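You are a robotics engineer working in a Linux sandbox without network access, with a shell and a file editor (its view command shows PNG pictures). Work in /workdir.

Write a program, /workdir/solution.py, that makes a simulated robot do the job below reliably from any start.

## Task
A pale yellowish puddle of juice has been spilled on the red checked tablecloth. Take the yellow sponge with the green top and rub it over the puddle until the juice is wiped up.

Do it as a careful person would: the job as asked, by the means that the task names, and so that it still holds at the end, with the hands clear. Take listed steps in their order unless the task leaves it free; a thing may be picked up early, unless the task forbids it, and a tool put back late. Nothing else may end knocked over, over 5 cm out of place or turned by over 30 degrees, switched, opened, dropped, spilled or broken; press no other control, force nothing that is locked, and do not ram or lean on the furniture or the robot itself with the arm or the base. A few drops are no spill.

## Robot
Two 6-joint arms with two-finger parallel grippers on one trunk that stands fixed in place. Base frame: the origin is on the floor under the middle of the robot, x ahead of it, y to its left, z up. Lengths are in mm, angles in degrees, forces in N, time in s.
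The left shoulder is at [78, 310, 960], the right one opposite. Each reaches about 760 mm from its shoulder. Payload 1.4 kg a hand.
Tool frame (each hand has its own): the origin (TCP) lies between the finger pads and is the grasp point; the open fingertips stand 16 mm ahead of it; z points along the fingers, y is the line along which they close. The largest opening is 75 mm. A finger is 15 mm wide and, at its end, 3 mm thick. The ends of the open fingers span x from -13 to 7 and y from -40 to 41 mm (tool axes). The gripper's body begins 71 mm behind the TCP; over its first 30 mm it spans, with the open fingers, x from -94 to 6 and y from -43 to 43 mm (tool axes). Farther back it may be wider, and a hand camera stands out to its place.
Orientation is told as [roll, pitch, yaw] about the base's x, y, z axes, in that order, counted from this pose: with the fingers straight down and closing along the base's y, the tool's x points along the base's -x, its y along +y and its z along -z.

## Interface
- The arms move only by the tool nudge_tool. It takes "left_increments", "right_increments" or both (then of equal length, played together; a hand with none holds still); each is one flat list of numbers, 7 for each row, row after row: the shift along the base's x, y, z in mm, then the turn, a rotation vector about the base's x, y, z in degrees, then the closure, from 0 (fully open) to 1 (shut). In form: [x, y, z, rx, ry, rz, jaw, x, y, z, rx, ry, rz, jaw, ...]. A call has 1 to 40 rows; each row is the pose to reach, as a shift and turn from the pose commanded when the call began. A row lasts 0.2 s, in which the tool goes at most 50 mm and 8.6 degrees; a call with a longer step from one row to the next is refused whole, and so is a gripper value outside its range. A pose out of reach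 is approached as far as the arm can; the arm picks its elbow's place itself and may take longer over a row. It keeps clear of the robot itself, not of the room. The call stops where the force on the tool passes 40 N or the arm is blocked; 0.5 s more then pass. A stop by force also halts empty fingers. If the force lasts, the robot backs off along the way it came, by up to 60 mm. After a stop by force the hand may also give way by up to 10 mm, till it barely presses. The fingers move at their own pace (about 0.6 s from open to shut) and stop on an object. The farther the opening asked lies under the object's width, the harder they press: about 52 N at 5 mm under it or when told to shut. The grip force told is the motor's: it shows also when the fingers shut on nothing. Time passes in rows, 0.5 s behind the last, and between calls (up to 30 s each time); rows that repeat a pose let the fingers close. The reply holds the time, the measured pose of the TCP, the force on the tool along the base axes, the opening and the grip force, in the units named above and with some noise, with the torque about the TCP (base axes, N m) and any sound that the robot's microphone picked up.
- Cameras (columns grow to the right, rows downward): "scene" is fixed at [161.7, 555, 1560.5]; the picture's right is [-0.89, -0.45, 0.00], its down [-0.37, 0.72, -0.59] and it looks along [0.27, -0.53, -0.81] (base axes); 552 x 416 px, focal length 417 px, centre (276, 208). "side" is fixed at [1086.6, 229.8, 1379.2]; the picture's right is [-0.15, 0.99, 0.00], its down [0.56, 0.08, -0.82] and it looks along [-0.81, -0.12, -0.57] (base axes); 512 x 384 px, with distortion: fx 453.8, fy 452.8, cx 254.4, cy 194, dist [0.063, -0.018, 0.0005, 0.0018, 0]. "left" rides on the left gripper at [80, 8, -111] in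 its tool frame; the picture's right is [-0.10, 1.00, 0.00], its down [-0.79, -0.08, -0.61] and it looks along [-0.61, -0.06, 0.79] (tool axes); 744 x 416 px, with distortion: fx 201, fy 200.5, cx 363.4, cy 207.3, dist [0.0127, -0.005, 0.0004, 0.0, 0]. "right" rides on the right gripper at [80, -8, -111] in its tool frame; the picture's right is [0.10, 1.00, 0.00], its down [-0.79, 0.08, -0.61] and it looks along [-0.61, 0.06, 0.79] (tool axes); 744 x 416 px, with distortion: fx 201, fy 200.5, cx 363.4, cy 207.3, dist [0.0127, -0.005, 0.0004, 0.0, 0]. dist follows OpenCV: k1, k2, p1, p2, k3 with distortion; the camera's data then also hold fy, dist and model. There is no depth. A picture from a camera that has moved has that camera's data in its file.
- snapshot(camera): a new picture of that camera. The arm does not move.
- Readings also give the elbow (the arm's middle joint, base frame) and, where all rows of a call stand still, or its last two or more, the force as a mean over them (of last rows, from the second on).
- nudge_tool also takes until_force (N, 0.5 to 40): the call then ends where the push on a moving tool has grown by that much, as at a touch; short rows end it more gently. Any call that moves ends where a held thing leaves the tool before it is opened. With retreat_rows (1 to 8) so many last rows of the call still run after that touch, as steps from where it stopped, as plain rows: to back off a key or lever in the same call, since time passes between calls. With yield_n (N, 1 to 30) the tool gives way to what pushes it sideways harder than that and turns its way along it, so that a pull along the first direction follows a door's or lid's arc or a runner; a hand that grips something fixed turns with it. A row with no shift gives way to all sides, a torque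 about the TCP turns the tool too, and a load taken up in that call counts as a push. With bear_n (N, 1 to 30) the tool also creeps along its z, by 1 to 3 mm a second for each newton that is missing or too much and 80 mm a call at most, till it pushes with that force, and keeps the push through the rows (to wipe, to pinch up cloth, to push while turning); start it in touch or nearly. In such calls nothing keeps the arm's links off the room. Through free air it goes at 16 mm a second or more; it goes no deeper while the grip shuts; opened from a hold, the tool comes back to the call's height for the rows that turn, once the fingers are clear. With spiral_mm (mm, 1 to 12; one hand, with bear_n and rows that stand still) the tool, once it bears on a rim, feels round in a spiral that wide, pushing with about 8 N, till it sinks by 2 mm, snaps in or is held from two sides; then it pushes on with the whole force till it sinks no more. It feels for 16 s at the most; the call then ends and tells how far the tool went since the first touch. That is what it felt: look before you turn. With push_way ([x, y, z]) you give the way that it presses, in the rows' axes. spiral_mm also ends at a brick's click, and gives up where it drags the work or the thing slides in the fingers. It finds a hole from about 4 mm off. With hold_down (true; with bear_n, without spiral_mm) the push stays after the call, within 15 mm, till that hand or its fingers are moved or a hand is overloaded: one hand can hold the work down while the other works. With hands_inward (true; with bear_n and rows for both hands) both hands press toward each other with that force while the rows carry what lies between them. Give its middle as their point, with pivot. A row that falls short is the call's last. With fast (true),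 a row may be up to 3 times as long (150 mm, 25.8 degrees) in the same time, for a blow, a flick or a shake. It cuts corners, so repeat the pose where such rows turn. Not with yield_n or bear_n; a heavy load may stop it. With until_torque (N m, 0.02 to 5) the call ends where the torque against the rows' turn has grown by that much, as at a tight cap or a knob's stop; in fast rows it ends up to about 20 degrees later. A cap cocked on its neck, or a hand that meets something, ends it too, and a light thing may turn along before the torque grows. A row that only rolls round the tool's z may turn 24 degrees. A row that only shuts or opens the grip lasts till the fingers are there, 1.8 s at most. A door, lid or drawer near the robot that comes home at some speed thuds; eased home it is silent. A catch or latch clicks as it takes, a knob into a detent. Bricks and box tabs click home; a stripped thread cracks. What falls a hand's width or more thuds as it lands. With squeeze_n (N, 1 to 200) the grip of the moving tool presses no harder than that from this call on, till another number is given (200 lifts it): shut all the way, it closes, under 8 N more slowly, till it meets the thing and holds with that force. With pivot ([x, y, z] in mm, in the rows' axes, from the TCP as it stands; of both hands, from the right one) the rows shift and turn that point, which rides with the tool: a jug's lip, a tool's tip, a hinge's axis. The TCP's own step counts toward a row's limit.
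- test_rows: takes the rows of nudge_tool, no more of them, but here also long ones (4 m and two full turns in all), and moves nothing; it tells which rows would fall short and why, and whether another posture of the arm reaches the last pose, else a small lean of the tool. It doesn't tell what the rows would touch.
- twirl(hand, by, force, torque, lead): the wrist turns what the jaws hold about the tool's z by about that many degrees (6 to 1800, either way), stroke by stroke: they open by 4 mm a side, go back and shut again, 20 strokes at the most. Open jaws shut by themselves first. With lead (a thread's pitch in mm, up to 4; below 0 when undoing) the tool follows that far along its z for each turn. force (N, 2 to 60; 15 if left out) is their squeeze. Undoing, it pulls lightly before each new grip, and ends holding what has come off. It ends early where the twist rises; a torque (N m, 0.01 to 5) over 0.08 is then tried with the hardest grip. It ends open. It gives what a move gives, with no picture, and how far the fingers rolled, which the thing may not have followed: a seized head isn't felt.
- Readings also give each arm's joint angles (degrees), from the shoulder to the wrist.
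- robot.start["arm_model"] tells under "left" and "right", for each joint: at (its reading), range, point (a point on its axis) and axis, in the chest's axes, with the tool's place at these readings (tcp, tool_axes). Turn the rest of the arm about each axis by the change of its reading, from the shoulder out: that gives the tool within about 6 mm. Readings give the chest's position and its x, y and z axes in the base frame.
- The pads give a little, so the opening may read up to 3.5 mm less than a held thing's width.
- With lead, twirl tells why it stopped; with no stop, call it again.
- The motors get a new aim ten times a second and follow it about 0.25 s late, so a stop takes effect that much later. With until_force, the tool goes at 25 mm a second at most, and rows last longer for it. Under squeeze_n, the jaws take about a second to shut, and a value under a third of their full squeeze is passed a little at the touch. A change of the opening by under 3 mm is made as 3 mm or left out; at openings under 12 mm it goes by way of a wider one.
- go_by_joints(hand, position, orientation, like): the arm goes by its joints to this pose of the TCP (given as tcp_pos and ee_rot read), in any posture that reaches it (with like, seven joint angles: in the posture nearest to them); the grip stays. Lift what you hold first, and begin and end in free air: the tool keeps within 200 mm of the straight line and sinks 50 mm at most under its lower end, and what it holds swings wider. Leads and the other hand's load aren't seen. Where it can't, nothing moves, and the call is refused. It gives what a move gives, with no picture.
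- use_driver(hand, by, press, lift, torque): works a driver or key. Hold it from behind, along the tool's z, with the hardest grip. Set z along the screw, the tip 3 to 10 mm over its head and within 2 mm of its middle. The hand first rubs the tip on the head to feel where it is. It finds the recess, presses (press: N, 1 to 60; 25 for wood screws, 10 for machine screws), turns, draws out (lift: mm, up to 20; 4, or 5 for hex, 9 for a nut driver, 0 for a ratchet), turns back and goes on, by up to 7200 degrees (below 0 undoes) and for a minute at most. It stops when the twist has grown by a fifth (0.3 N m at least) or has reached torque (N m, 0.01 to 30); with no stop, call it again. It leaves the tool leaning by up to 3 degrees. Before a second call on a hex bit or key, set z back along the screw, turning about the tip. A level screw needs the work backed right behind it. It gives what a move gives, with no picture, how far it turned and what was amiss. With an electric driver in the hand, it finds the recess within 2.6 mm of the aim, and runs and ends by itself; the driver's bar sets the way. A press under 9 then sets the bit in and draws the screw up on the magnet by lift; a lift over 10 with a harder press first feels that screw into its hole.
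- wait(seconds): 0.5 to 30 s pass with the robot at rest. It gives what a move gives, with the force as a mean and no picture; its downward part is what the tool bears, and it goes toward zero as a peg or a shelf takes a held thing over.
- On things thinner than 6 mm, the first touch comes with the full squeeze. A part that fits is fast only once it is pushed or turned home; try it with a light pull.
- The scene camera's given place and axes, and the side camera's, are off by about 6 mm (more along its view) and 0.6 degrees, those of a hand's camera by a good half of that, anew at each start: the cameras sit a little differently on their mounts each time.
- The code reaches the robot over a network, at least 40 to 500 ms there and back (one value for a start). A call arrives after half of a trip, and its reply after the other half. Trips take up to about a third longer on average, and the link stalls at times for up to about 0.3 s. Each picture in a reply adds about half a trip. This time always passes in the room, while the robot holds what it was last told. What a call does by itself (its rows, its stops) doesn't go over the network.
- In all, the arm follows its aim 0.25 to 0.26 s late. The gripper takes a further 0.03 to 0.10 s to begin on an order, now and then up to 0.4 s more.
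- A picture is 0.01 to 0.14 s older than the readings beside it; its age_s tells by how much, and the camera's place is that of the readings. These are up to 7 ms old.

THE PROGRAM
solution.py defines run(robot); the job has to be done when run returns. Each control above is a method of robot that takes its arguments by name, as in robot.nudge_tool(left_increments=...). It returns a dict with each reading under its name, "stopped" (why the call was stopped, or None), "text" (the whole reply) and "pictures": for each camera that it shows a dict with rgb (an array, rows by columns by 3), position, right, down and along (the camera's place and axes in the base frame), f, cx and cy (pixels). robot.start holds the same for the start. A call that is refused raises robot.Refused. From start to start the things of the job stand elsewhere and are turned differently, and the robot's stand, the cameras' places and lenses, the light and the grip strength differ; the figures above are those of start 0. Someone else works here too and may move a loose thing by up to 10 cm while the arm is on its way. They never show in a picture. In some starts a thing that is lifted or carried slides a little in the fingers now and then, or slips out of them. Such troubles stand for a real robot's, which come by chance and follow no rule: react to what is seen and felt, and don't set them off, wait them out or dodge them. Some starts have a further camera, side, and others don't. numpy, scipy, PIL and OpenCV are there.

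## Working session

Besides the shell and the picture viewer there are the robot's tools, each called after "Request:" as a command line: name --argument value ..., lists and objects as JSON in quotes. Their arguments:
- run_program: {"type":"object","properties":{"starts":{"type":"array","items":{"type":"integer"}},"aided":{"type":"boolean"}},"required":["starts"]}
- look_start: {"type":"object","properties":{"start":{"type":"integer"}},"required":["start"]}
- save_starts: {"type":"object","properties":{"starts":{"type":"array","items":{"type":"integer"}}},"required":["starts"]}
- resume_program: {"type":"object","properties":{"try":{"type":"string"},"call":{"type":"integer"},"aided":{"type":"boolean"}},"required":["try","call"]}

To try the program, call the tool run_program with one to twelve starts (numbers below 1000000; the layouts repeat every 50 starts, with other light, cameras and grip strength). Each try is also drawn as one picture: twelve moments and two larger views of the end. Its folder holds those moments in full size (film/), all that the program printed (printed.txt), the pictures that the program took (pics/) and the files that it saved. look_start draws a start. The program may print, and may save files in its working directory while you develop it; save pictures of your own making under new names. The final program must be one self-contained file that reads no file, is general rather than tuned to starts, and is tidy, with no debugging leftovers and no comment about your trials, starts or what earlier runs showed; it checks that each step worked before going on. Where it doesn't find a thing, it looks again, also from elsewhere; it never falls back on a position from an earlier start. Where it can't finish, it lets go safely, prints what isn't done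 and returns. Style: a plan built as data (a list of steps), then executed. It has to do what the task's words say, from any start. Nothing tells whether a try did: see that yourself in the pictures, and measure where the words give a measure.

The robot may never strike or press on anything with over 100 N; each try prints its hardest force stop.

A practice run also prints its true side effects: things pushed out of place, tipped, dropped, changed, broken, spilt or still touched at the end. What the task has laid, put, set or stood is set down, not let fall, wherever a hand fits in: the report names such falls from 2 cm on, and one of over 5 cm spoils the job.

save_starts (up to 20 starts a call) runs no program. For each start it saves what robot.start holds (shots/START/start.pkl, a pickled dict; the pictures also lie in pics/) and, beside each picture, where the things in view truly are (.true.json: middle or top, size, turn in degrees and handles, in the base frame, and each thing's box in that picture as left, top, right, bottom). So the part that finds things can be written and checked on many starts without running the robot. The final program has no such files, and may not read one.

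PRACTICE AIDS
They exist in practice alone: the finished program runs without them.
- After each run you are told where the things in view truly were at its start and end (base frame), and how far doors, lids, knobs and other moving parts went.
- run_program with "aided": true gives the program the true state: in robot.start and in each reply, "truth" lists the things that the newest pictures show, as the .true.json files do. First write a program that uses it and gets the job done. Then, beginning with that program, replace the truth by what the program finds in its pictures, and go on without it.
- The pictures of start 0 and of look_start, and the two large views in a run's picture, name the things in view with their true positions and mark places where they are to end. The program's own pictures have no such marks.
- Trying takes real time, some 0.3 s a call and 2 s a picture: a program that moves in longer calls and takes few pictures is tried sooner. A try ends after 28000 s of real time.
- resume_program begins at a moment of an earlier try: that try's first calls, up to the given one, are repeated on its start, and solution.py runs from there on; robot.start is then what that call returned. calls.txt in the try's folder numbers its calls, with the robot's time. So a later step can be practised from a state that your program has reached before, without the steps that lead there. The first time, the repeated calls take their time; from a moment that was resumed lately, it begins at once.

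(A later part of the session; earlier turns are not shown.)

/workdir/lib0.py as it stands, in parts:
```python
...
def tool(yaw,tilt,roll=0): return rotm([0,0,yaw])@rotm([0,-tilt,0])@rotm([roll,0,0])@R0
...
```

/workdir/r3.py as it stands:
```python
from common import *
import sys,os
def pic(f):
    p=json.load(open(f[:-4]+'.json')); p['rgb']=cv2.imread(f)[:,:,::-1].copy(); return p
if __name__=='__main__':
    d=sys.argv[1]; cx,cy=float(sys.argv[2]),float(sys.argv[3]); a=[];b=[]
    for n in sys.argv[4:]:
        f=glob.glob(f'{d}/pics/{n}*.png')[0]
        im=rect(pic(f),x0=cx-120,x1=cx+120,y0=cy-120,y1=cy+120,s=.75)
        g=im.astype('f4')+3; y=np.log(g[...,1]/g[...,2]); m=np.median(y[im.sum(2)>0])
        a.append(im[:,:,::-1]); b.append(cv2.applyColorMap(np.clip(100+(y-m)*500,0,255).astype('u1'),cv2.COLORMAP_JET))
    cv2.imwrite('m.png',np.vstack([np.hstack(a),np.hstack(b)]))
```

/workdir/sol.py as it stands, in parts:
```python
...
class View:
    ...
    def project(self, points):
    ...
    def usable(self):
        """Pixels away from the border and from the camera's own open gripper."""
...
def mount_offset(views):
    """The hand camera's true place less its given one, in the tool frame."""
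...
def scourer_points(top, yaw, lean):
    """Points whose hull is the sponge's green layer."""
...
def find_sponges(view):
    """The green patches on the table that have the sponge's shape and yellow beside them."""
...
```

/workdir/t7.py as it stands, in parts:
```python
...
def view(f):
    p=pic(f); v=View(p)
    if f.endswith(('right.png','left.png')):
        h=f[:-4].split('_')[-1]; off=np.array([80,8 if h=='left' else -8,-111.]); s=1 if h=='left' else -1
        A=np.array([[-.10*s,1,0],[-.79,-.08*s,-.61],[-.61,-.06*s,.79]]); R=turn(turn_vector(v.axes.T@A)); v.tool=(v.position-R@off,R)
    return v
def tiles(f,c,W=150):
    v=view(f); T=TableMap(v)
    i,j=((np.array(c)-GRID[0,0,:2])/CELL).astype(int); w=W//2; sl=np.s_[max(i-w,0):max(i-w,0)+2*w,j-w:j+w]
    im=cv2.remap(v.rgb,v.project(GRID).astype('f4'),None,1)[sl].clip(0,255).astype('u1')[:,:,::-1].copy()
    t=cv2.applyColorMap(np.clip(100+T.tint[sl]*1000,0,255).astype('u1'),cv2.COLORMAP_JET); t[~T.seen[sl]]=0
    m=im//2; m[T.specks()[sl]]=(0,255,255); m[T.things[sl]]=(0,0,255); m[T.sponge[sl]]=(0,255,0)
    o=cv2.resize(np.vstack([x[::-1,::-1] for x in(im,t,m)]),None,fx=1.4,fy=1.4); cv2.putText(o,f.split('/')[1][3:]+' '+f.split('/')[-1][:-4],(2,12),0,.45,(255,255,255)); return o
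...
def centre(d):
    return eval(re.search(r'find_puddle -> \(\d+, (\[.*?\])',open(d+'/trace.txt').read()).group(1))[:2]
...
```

Request:
run_program --starts '[3,4,0,27]'

```text
start 3: the program ran to its end; ended at 100 s after 58 calls; force stops 0; side effects: none; picture: runs/010_start3/film.png
truly, at the start (base frame, mm): sponge middle [448.0, 139.0, 776.0]; chilli middle [658.0, -135.0, 763.0], turned -89.0 degrees; chilli middle [659.0, -101.0, 764.0], turned -90.0 degrees; chilli middle [659.0, -73.0, 763.0], turned -95.0 degrees; turmeric root middle [659.0, -234.0, 768.0], turned -90.0 degrees; chilli middle [658.0, -34.0, 763.0], turned -93.0 degrees; turmeric root middle [648.0, -281.0, 768.0], turned -90.0 degrees; white lid middle [655.0, -385.0, 875.0], turned -90.0 degrees; candle middle [640.0, 365.0, 782.0], turned -90.0 degrees; chilli middle [659.0, -3.0, 764.0], turned -90.0 degrees
truly, at the end (base frame, mm): sponge middle [452.0, 138.0, 776.0]; turmeric slice middle [647.0, 86.0, 767.0], turned 50.0 degrees; turmeric slice middle [652.0, 120.0, 768.0], turned 120.0 degrees; ginger slice middle [649.0, 219.0, 768.0], turned -20.0 degrees; blue saucer middle [665.0, 95.0, 769.0], turned -90.0 degrees; turmeric slice middle [669.0, 103.0, 773.0], turned -170.0 degrees; turmeric slice middle [668.0, 100.0, 768.0], turned -90.0 degrees; ginger slice middle [652.0, 248.0, 768.0], turned -90.0 degrees; ginger slice middle [654.0, 247.0, 773.0], turned -170.0 degrees; turmeric slice middle [676.0, 78.0, 769.0], turned -20.0 degrees; white saucer middle [665.0, 230.0, 769.0], turned -90.0 degrees; chilli middle [659.0, -3.0, 764.0], turned -90.0 degrees; ginger slice middle [677.0, 209.0, 767.0], turned 50.0 degrees; chilli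 middle [658.0, -34.0, 763.0], turned -93.0 degrees; ginger slice middle [683.0, 240.0, 768.0], turned 120.0 degrees; chilli middle [659.0, -73.0, 763.0], turned -95.0 degrees
picked [435.0, 142.2, 819.7] [-1.6, -34.4, 11.3] F [0.6, 0.1, -2.1] g 37.4 7.1 
above [501.5, -16.5, 811.4] [0.8, -36.8, 11.6] F [0.6, 0.6, 1.2] g 37.4 6.8 
down None [501.3, -15.7, 793.2] [1.3, -37.8, 11.3] F [-2.0, -1.4, 4.2] g 37.4 8.1 
 lane to [ 532. -170.] [536.2, -143.1, 791.4] [6.2, -39.5, 11.2] F [3.1, 5.8, -0.3] g 37.4 7.4 
 lane to [478. -22.] [491.9, -47.5, 792.4] [-3.4, -39.2, 11.5] F [-4.5, -9.5, 5.0] g 37.4 7.4 
 lane to [ 492. -179.] [497.5, -154.9, 790.7] [6.3, -39.6, 11.0] F [1.7, 4.9, 1.8] g 37.4 6.9 
 lane to [438. -31.] [451.9, -56.4, 792.1] [-3.9, -39.3, 11.7] F [-3.3, -8.5, 5.7] g 37.4 7.8 
above [500.7, -17.2, 800.0] [0.8, -35.9, 12.3] F [0.0, -0.6, 2.6] g 37.4 6.9 
['clock: 63.7']
down 1 [502.4, -16.6, 794.7] [0.9, -36.4, 12.2] F [-2.7, -1.6, 4.0] g 37.4 8.0 
 lane to [ 532. -170.] [539.1, -116.2, 784.4] [10.6, -41.1, 11.5] F [1.3, 6.9, 3.6] g 37.4 7.4 
 lane to [478. -22.] [510.3, -51.5, 788.8] [-5.8, -42.0, 11.6] F [-1.4, -9.6, 5.6] g 37.4 8.3 
 lane to [ 492. -179.] [515.1, -115.7, 783.6] [12.6, -45.5, 10.7] F [1.0, 9.6, 5.0] g 37.4 7.0 
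 lane to [438. -31.] [478.2, -59.3, 786.3] [-6.4, -44.0, 11.4] F [0.7, -9.4, 5.9] g 37.7 9.5

start 4: the program crashed; ended at 92 s after 49 calls; force stops 0; side effects: sponge is still touched; picture: runs/010_start4/film.png
truly, at the start (base frame, mm): sponge middle [565.0, 98.0, 776.0]; turmeric slice middle [702.0, 170.0, 768.0], turned 120.0 degrees; turmeric slice middle [697.0, 136.0, 767.0], turned 50.0 degrees; ginger slice middle [699.0, 269.0, 768.0], turned -20.0 degrees; ginger slice middle [704.0, 297.0, 773.0], turned -170.0 degrees; ginger slice middle [702.0, 298.0, 768.0], turned -90.0 degrees; turmeric slice middle [719.0, 153.0, 773.0], turned -170.0 degrees; blue saucer middle [715.0, 145.0, 769.0], turned -90.0 degrees; turmeric slice middle [718.0, 150.0, 768.0], turned -90.0 degrees; white saucer middle [715.0, 280.0, 769.0], turned -90.0 degrees; ginger slice middle [727.0, 259.0, 767.0], turned 50.0 degrees; turmeric slice middle [726.0, 128.0, 769.0], turned -20.0 degrees; chilli middle [709.0, 47.0, 764.0], turned -90.0 degrees; ginger slice middle [733.0, 290.0, 768.0], turned 120.0 degrees; candle middle [690.0, 415.0, 782.0], turned -90.0 degrees
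truly, at the end (base frame, mm): sponge middle [493.0, 17.0, 811.0]; chilli middle [708.0, 16.0, 763.0], turned -93.0 degrees; chilli middle [709.0, 47.0, 764.0], turned -90.0 degrees; chilli middle [709.0, -23.0, 763.0], turned -95.0 degrees; chilli middle [709.0, -51.0, 764.0], turned -90.0 degrees; chilli middle [708.0, -85.0, 763.0], turned -89.0 degrees; turmeric slice middle [697.0, 136.0, 767.0], turned 50.0 degrees; blue saucer middle [715.0, 145.0, 769.0], turned -90.0 degrees; turmeric slice middle [726.0, 128.0, 769.0], turned -20.0 degrees; turmeric slice middle [702.0, 170.0, 768.0], turned 120.0 degrees; turmeric slice middle [718.0, 150.0, 768.0], turned -90.0 degrees; turmeric slice middle [719.0, 153.0, 773.0], turned -170.0 degrees; turmeric root middle [709.0, -184.0, 768.0], turned -90.0 degrees; turmeric root middle [698.0, -231.0, 768.0], turned -90.0 degrees; ginger slice middle [699.0, 269.0, 768.0], turned -20.0 degrees; ginger slice middle [727.0, 259.0, 767.0], turned 50.0 degrees
picked [559.6, 98.3, 822.5] [4.6, -38.8, 19.0] F [5.2, 4.5, -1.0] g 37.3 6.1 
above [566.0, 45.2, 816.4] [5.5, -41.0, 11.0] F [0.6, 1.0, 2.0] g 37.3 6.8 
down None [565.0, 43.5, 796.1] [6.0, -41.7, 10.5] F [0.2, -0.2, 3.1] g 37.3 7.5 
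 lane to [ 601. -118.] [602.9, -96.5, 794.5] [10.0, -42.9, 9.7] F [4.4, 5.9, -0.4] g 37.3 7.5 
 lane to [539.  37.] [549.3, 16.6, 794.9] [2.7, -42.6, 10.4] F [-4.4, -6.6, 3.1] g 37.3 6.9 
 lane to [ 556. -129.] [558.0, -106.4, 793.5] [10.4, -43.0, 9.7] F [0.7, 3.4, 1.8] g 37.3 6.6 
 lane to [494.  26.] [504.3, 5.4, 794.0] [2.3, -42.7, 10.5] F [-5.2, -9.3, 4.5] g 37.3 6.8 
above [562.4, 43.5, 806.0] [5.6, -40.9, 10.9] F [0.7, 0.6, 1.0] g 37.3 6.3 
['clock: 69.3']
down 1 [564.3, 44.9, 797.1] [5.9, -41.6, 10.6] F [-1.9, -1.2, 3.1] g 37.3 6.7 
 lane to [ 601. -118.] [606.2, -52.8, 786.0] [18.2, -47.6, 8.6] F [-2.5, 7.5, 5.9] g 37.3 8.1 
 lane to [539.  37.] [576.4, 5.7, 787.7] [1.0, -48.1, 8.5] F [-2.6, -9.6, 5.6] g 37.6 8.5 
 lane to [ 556. -129.] [578.8, -57.1, 783.7] [21.3, -52.0, 6.2] F [0.1, 10.0, 5.5] g 37.3 7.5 
 lane to [494.  26.] [544.8, -4.0, 786.2] [1.5, -51.2, 7.0] F [0.2, -10.2, 8.4] g 37.6 8.9 
Traceback (most recent call last):
  File "solution.py", line 947, in run
    rig.rise_to(h,rig.pose(h)[0][2]+CARRY); job.check_hold(h)
    ~~~~~~~~~~~^^^^^^^^^^^^^^^^^^^^^^^^^^^
  File "solution.py", line 903, in g
    try: r=f(self,*a,**k); return r
           ~^^^^^^^^^^^^^
  File "solution.py", line 475, in rise_to
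    raise Setback(f"the {hand} hand does not rise")
<run_path>.Setback: the right hand does not rise

start 0: the program crashed; ended at 25 s after 18 calls; force stops 0; side effects: sponge is still touched; sponge was laid on the spill, not wiped over it; picture: runs/010_start0/film.png
truly, at the start (base frame, mm): sponge middle [524.0, 10.0, 776.0]; chilli middle [708.0, -185.0, 763.0], turned -89.0 degrees; turmeric root middle [709.0, -284.0, 768.0], turned -90.0 degrees; turmeric root middle [698.0, -331.0, 768.0], turned -90.0 degrees; chilli middle [709.0, -151.0, 764.0], turned -90.0 degrees; chilli middle [709.0, -123.0, 763.0], turned -95.0 degrees; white lid middle [705.0, -435.0, 875.0], turned -90.0 degrees; lemon wedge middle [721.0, 531.0, 770.0], turned -85.0 degrees; candle middle [690.0, 315.0, 782.0], turned -90.0 degrees; chilli middle [708.0, -84.0, 763.0], turned -93.0 degrees; lemon wedge middle [722.0, 577.0, 770.0], turned -98.0 degrees; empty jar middle [705.0, -435.0, 819.0], turned -90.0 degrees; chilli middle [709.0, -53.0, 764.0], turned -90.0 degrees; steel plate middle [740.0, 555.0, 770.0], turned -90.0 degrees; lemon wedge middle [752.0, 531.0, 771.0], turned -88.0 degrees; lemon wedge middle [753.0, 580.0, 771.0], turned -91.0 degrees
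truly, at the end (base frame, mm): sponge middle [524.0, 11.0, 777.0]; turmeric slice middle [697.0, 36.0, 767.0], turned 50.0 degrees; turmeric slice middle [702.0, 70.0, 768.0], turned 120.0 degrees; chilli middle [709.0, -53.0, 764.0], turned -90.0 degrees; blue saucer middle [715.0, 45.0, 769.0], turned -90.0 degrees; turmeric slice middle [718.0, 50.0, 768.0], turned -90.0 degrees; turmeric slice middle [719.0, 53.0, 773.0], turned -170.0 degrees; chilli middle [708.0, -84.0, 763.0], turned -93.0 degrees; turmeric slice middle [726.0, 28.0, 769.0], turned -20.0 degrees; chilli middle [709.0, -123.0, 763.0], turned -95.0 degrees; ginger slice middle [699.0, 169.0, 768.0], turned -20.0 degrees; chilli middle [709.0, -151.0, 764.0], turned -90.0 degrees; ginger slice middle [727.0, 159.0, 767.0], turned 50.0 degrees; white saucer middle [715.0, 180.0, 769.0], turned -90.0 degrees; ginger slice middle [702.0, 198.0, 768.0], turned -90.0 degrees; ginger slice middle [704.0, 197.0, 773.0], turned -170.0 degrees
Traceback (most recent call last):
  File "solution.py", line 933, in run
    job.pick_up(h,[*lanes[0],job.sponge]); st('picked')
    ~~~~~~~~~~~^^^^^^^^^^^^^^^^^^^^^^^^^^
  File "solution.py", line 903, in g
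    try: r=f(self,*a,**k); return r
           ~^^^^^^^^^^^^^
  File "solution.py", line 800, in pick_up
    rig.set_opening(hand, GRIP_WIDTH)
    ~~~~~~~~~~~~~~~^^^^^^^^^^^^^^^^^^
  File "solution.py", line 903, in g
    try: r=f(self,*a,**k); return r
           ~^^^^^^^^^^^^^
  File "solution.py", line 458, in set_opening
    self.shift(hand, np.zeros(3))
    ~~~~~~~~~~^^^^^^^^^^^^^^^^^^^
  File "solution.py", line 903, in g
    try: r=f(self,*a,**k); return r
           ~^^^^^^^^^^^^^
  File "solution.py", line 440, in shift
    self.play(hand, [[*vector, 0, 0, 0]], step)
    ~~~~~~~~~^^^^^^^^^^^^^^^^^^^^^^^^^^^^^^^^^^
  File "solution.py", line 922, in _p
    try: _play(self,hand,legs,step,**k)
         ~~~~~^^^^^^^^^^^^^^^^^^^^^^^^^
  File "solution.py", line 436, in play
    raise Setback(f"the {hand} arm {self.readings['stopped']}")
<run_path>.Setback: the right arm stopped in row 1 (right hand): the held thing left the tool; the commanded pose is now the measured one

start 27: the program ran to its end; ended at 117 s after 61 calls; force stops 0; side effects: none; picture: runs/010_start27/film.png
truly, at the start (base frame, mm): sponge middle [608.0, -22.0, 776.0]
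truly, at the end (base frame, mm): sponge middle [610.0, -19.0, 776.0]; chilli middle [759.0, -53.0, 764.0], turned -90.0 degrees; turmeric slice middle [747.0, 36.0, 767.0], turned 50.0 degrees; chilli middle [758.0, -84.0, 763.0], turned -93.0 degrees; chilli middle [759.0, -123.0, 763.0], turned -95.0 degrees; turmeric slice middle [752.0, 70.0, 768.0], turned 120.0 degrees; blue saucer middle [765.0, 45.0, 769.0], turned -90.0 degrees; turmeric slice middle [769.0, 53.0, 773.0], turned -170.0 degrees; turmeric slice middle [776.0, 28.0, 769.0], turned -20.0 degrees; turmeric slice middle [768.0, 50.0, 768.0], turned -90.0 degrees; chilli middle [762.0, -155.0, 764.0], turned -75.0 degrees; chilli middle [759.0, -188.0, 763.0], turned -80.0 degrees; ginger slice middle [749.0, 169.0, 768.0], turned -20.0 degrees; ginger slice middle [777.0, 159.0, 767.0], turned 50.0 degrees; white saucer middle [765.0, 180.0, 769.0], turned -90.0 degrees; ginger slice middle [754.0, 197.0, 773.0], turned -170.0 degrees
picked [597.6, -22.3, 812.2] [-0.3, -33.2, 22.2] F [2.9, 0.8, -3.0] g 37.4 7.7 
above [628.0, -64.0, 810.6] [0.5, -36.8, 7.8] F [-1.0, 0.5, 2.0] g 37.4 7.2 
['clock: 38.4']
down 1 [629.1, -63.3, 790.8] [0.5, -37.0, 7.8] F [-3.3, -0.3, 2.2] g 37.4 7.6 
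 lane to [ 647. -235.] [663.7, -185.1, 782.1] [8.4, -42.5, 7.4] F [1.2, 7.1, 4.5] g 37.8 8.5 
 lane to [600. -69.] [633.9, -108.0, 781.1] [-5.4, -43.0, 6.7] F [-4.6, -8.7, 6.1] g 37.8 9.1 
 lane to [ 598. -243.] [632.6, -176.7, 780.7] [11.6, -47.6, 7.5] F [2.4, 9.2, 6.5] g 37.4 6.5 
 lane to [551. -75.] [596.6, -117.5, 780.0] [-6.6, -45.4, 6.3] F [-2.8, -9.3, 7.2] g 37.8 9.9 
above [625.7, -65.7, 801.8] [0.7, -36.5, 7.8] F [1.2, 0.0, 2.1] g 37.4 7.9 
down None [629.1, -64.2, 787.1] [0.9, -37.6, 7.6] F [-2.9, -1.8, 3.3] g 37.8 8.5 
 lane to [ 647. -235.] [651.7, -206.2, 786.8] [4.8, -39.6, 7.4] F [1.4, 3.7, 1.2] g 37.4 8.1 
 lane to [600. -69.] [607.4, -85.0, 787.9] [-2.0, -38.5, 7.6] F [-7.2, -6.1, 2.3] g 37.4 8.1 
 lane to [ 598. -243.] [604.8, -214.3, 786.5] [5.0, -39.8, 7.4] F [6.2, 5.2, 0.1] g 37.4 7.8 
 lane to [551. -75.] [558.8, -93.2, 786.9] [-2.5, -38.7, 7.5] F [-4.0, -5.5, 3.5] g 37.8 7.5
```

```bash
cd /workdir && tail -8 runs/010_start0/trace.txt | cut -c1-250; tail -8 runs/010_start4/trace.txt | cut -c1-300; python3 - <<'E'
from t7 import *
rows=[]
for s in (3,4,27):
    d=f'runs/010_start{s}'; fs=sorted(glob.glob(d+'/pics/*.png')); c=centre(d)
    sel=fs[4:7]+[f for f in fs[7:] if f.endswith(('scene.png','side.png'))]
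    r=[tiles(f,c) for f in sel[:7]]; r+=[r[0]*0]*(7-len(r)); rows.append(np.hstack(r)[:420])
cv2.imwrite('m.png',np.vstack(rows))
E
```

```text
[20.4] move right [521.9, 3.9, 829.1] .. ->  @[520.4, 4.1, 826.0] [0.4, -19.4, 52.8] F[-10.3, -7.4, -0.5] g75.0/0.1 
[20.4] measure_sponge right -> P(523,6,793.1,53)  
[22.1] move right [521.4, 3.4, 799.1] ->  @[522.6, 4.3, 803.8] [0.2, -19.7, 52.8] F[0.1, 0.2, 2.4] g75.0/0.1 
[23.3] move right [521.4, 3.4, 787.1] ->  @[522.0, 4.2, 788.0] [0.2, -19.8, 52.8] F[-0.3, 0.2, 1.7] g75.0/0.1 
   TEXT ["right joints allow a turn about the tool's z of: [140.0, -100.0]", 'stopped in row 1 (right hand): the held thing left the tool; the commanded pose is now the measured one']
[25.0] shift right [0.0, 0.0, 0.0] -> EXC @[522.4, 4.5, 789.4] [0.2, -20.0, 52.8] F[0.6, 0.4, 1.0] g35.5/7.7 
[25.0] set_opening right 36.0 -> EXC @[522.4, 4.5, 789.4] [0.2, -20.0, 52.8] F[0.6, 0.4, 1.0] g35.5/7.7 
[25.0] pick_up right [P(519,2,792.0,54)] -> EXC  
   stroke [606.2, -52.8, 786.0] [18.2, -47.6, 8.6] [-2.5, 7.5, 5.9] 37.3 8.1
   stroke [576.4, 5.7, 787.7] [1.0, -48.1, 8.5] [-2.6, -9.6, 5.6] 37.6 8.5
   stroke [578.8, -57.1, 783.7] [21.3, -52.0, 6.2] [0.1, 10.0, 5.5] 37.3 7.5
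   stroke [544.8, -4.0, 786.2] [1.5, -51.2, 7.0] [0.2, -10.2, 8.4] 37.6 8.9
[89.5] shift right [0.0, 0.0, 45.0] ->  @[512.8, 14.8, 794.6] [3.1, -45.3, 9.8] F[6.1, 0.9, 0.4] g37.3/7.5 
[91.0] shift right [0.0, 0.0, 36.6] ->  @[486.8, 18.8, 807.2] [3.9, -39.7, 11.6] F[1.6, 0.1, -2.7] g37.3/6.9 
[92.0] shift right [0.0, 0.0, 24.0] ->  @[487.4, 20.2, 833.0] [4.3, -39.8, 11.4] F[-0.7, -1.4, -2.4] g37.3/6.5 
[92.0] rise_to right 816.2 -> EXC @[487.4, 20.2, 833.0] [4.3, -39.8, 11.4] F[-0.7, -1.4, -2.4] g37.3/6.5 
```

View /workdir/m.png

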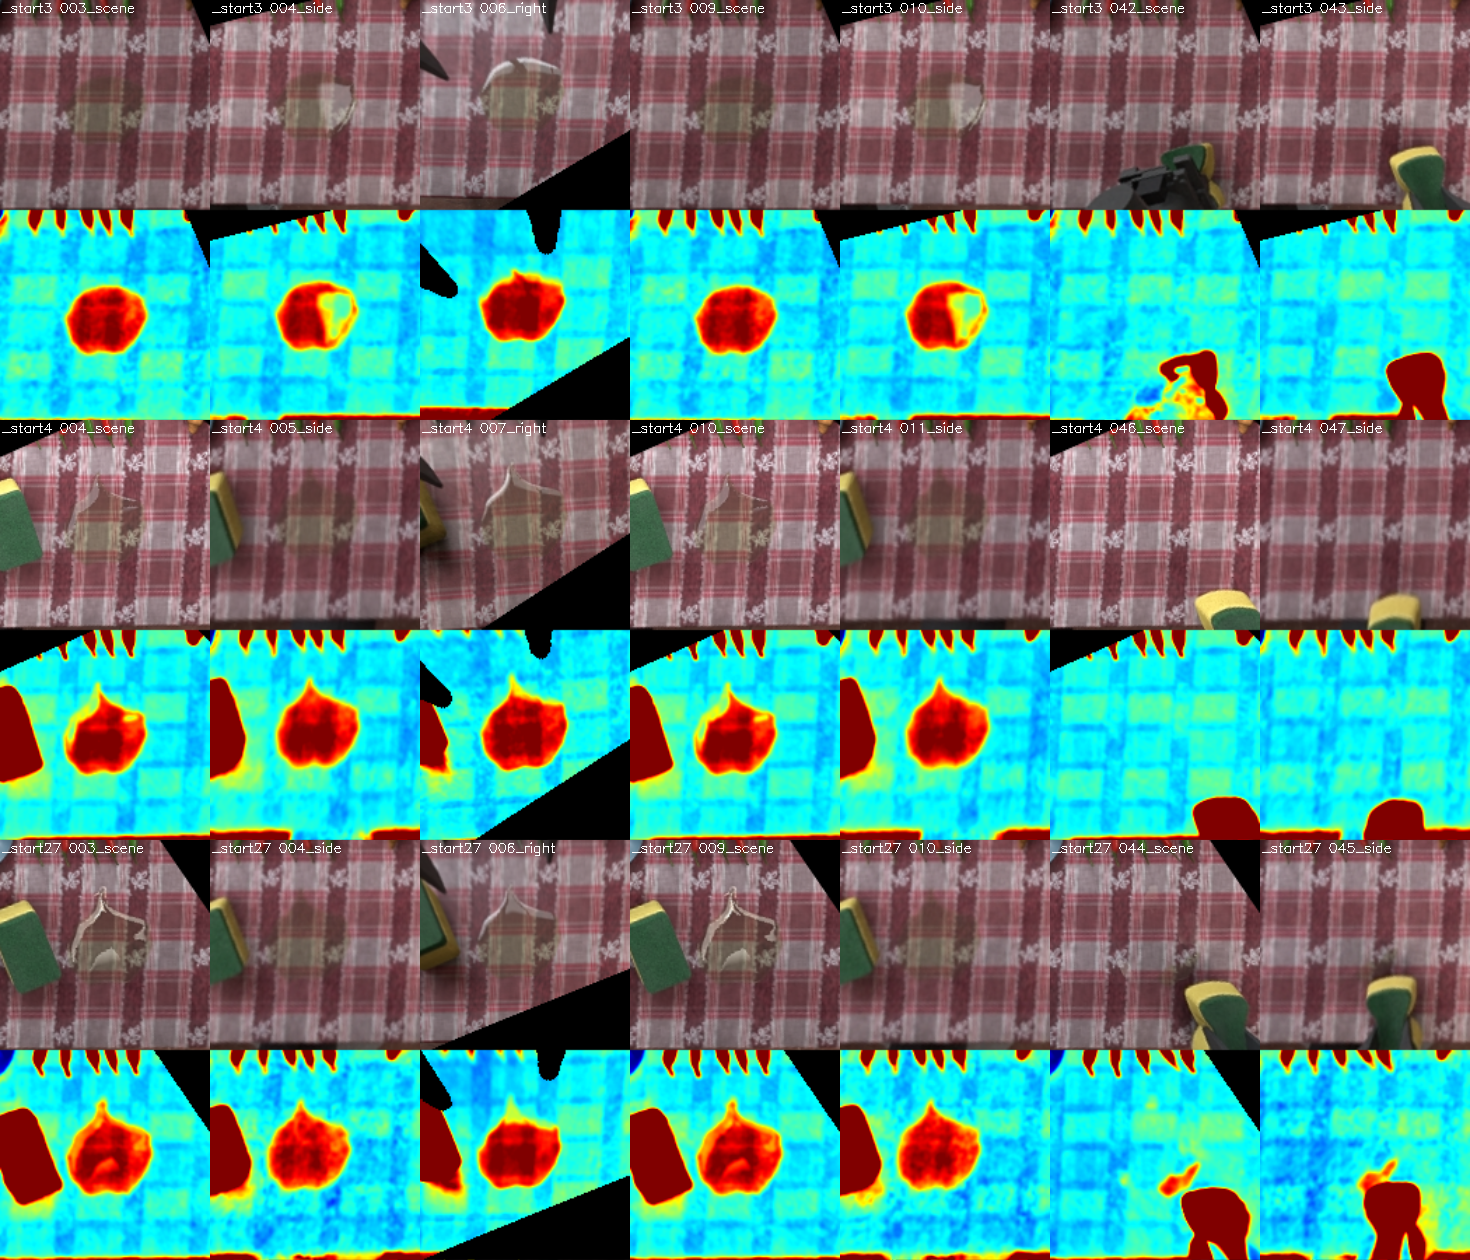

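```bash
cd /workdir && cat > t8.py <<'E'
from t7 import *
d=sys.argv[1]; ims=[]
for f in sorted(glob.glob(d+'/pics/*t.png'))[eval(sys.argv[2])]:
    v=view(f); v.position=v.position+v.tool[1]@mount_offset([v]); im=cv2.imread(f); im=np.clip(im*1.5,0,255).astype('u1')
    im[~v.usable()]//=2
    for s in find_sponges(v):
        print(f,v.tool[0].round(),s.top.round(1),round(s.yaw,1),s.lean.round(1),round(s.misfit,2))
        cv2.polylines(im,[cv2.convexHull(v.project(scourer_points(s.top,s.yaw,s.lean)).round().astype('i4'))],True,(255,0,255))
    ims.append(cv2.resize(im[0:280,200:540],None,fx=1.4,fy=1.4))
while len(ims)%4: ims.append(ims[0]*0)
cv2.imwrite('m.png',np.vstack([np.hstack(ims[k:k+4]) for k in range(0,len(ims),4)]))
E
python3 t8.py runs/008_start0 'slice(7,15)'
```

```text
runs/008_start0/pics/037_right.png [514. -18. 899.] [522.    5.4 791.6] 53.4 [-1.4  3.5] 0.34
runs/008_start0/pics/040_right.png [527.   6. 836.] [522.1   4.7 790.7] 53.3 [-1.5  3.7] 0.32
runs/008_start0/pics/042_right.png [520.   2. 808.] [533.4  10.7 803.8] 53.3 [0.  1.2] 0.29
runs/008_start0/pics/044_right.png [529.  10. 829.] [525.8   5.  792.7] 55.1 [-0.9  2.8] 0.3
runs/008_start0/pics/046_right.png [530.   7. 841.] [525.9   3.8 792.9] 55.1 [-1.2  3. ] 0.33
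runs/008_start0/pics/066_right.png [515. -16. 898.] [525.4   6.3 791.6] 55.4 [-1.5  3.1] 0.35
runs/008_start0/pics/069_right.png [528.   5. 837.] [527.    7.5 792.2] 55.3 [-0.9  2.9] 0.3
```

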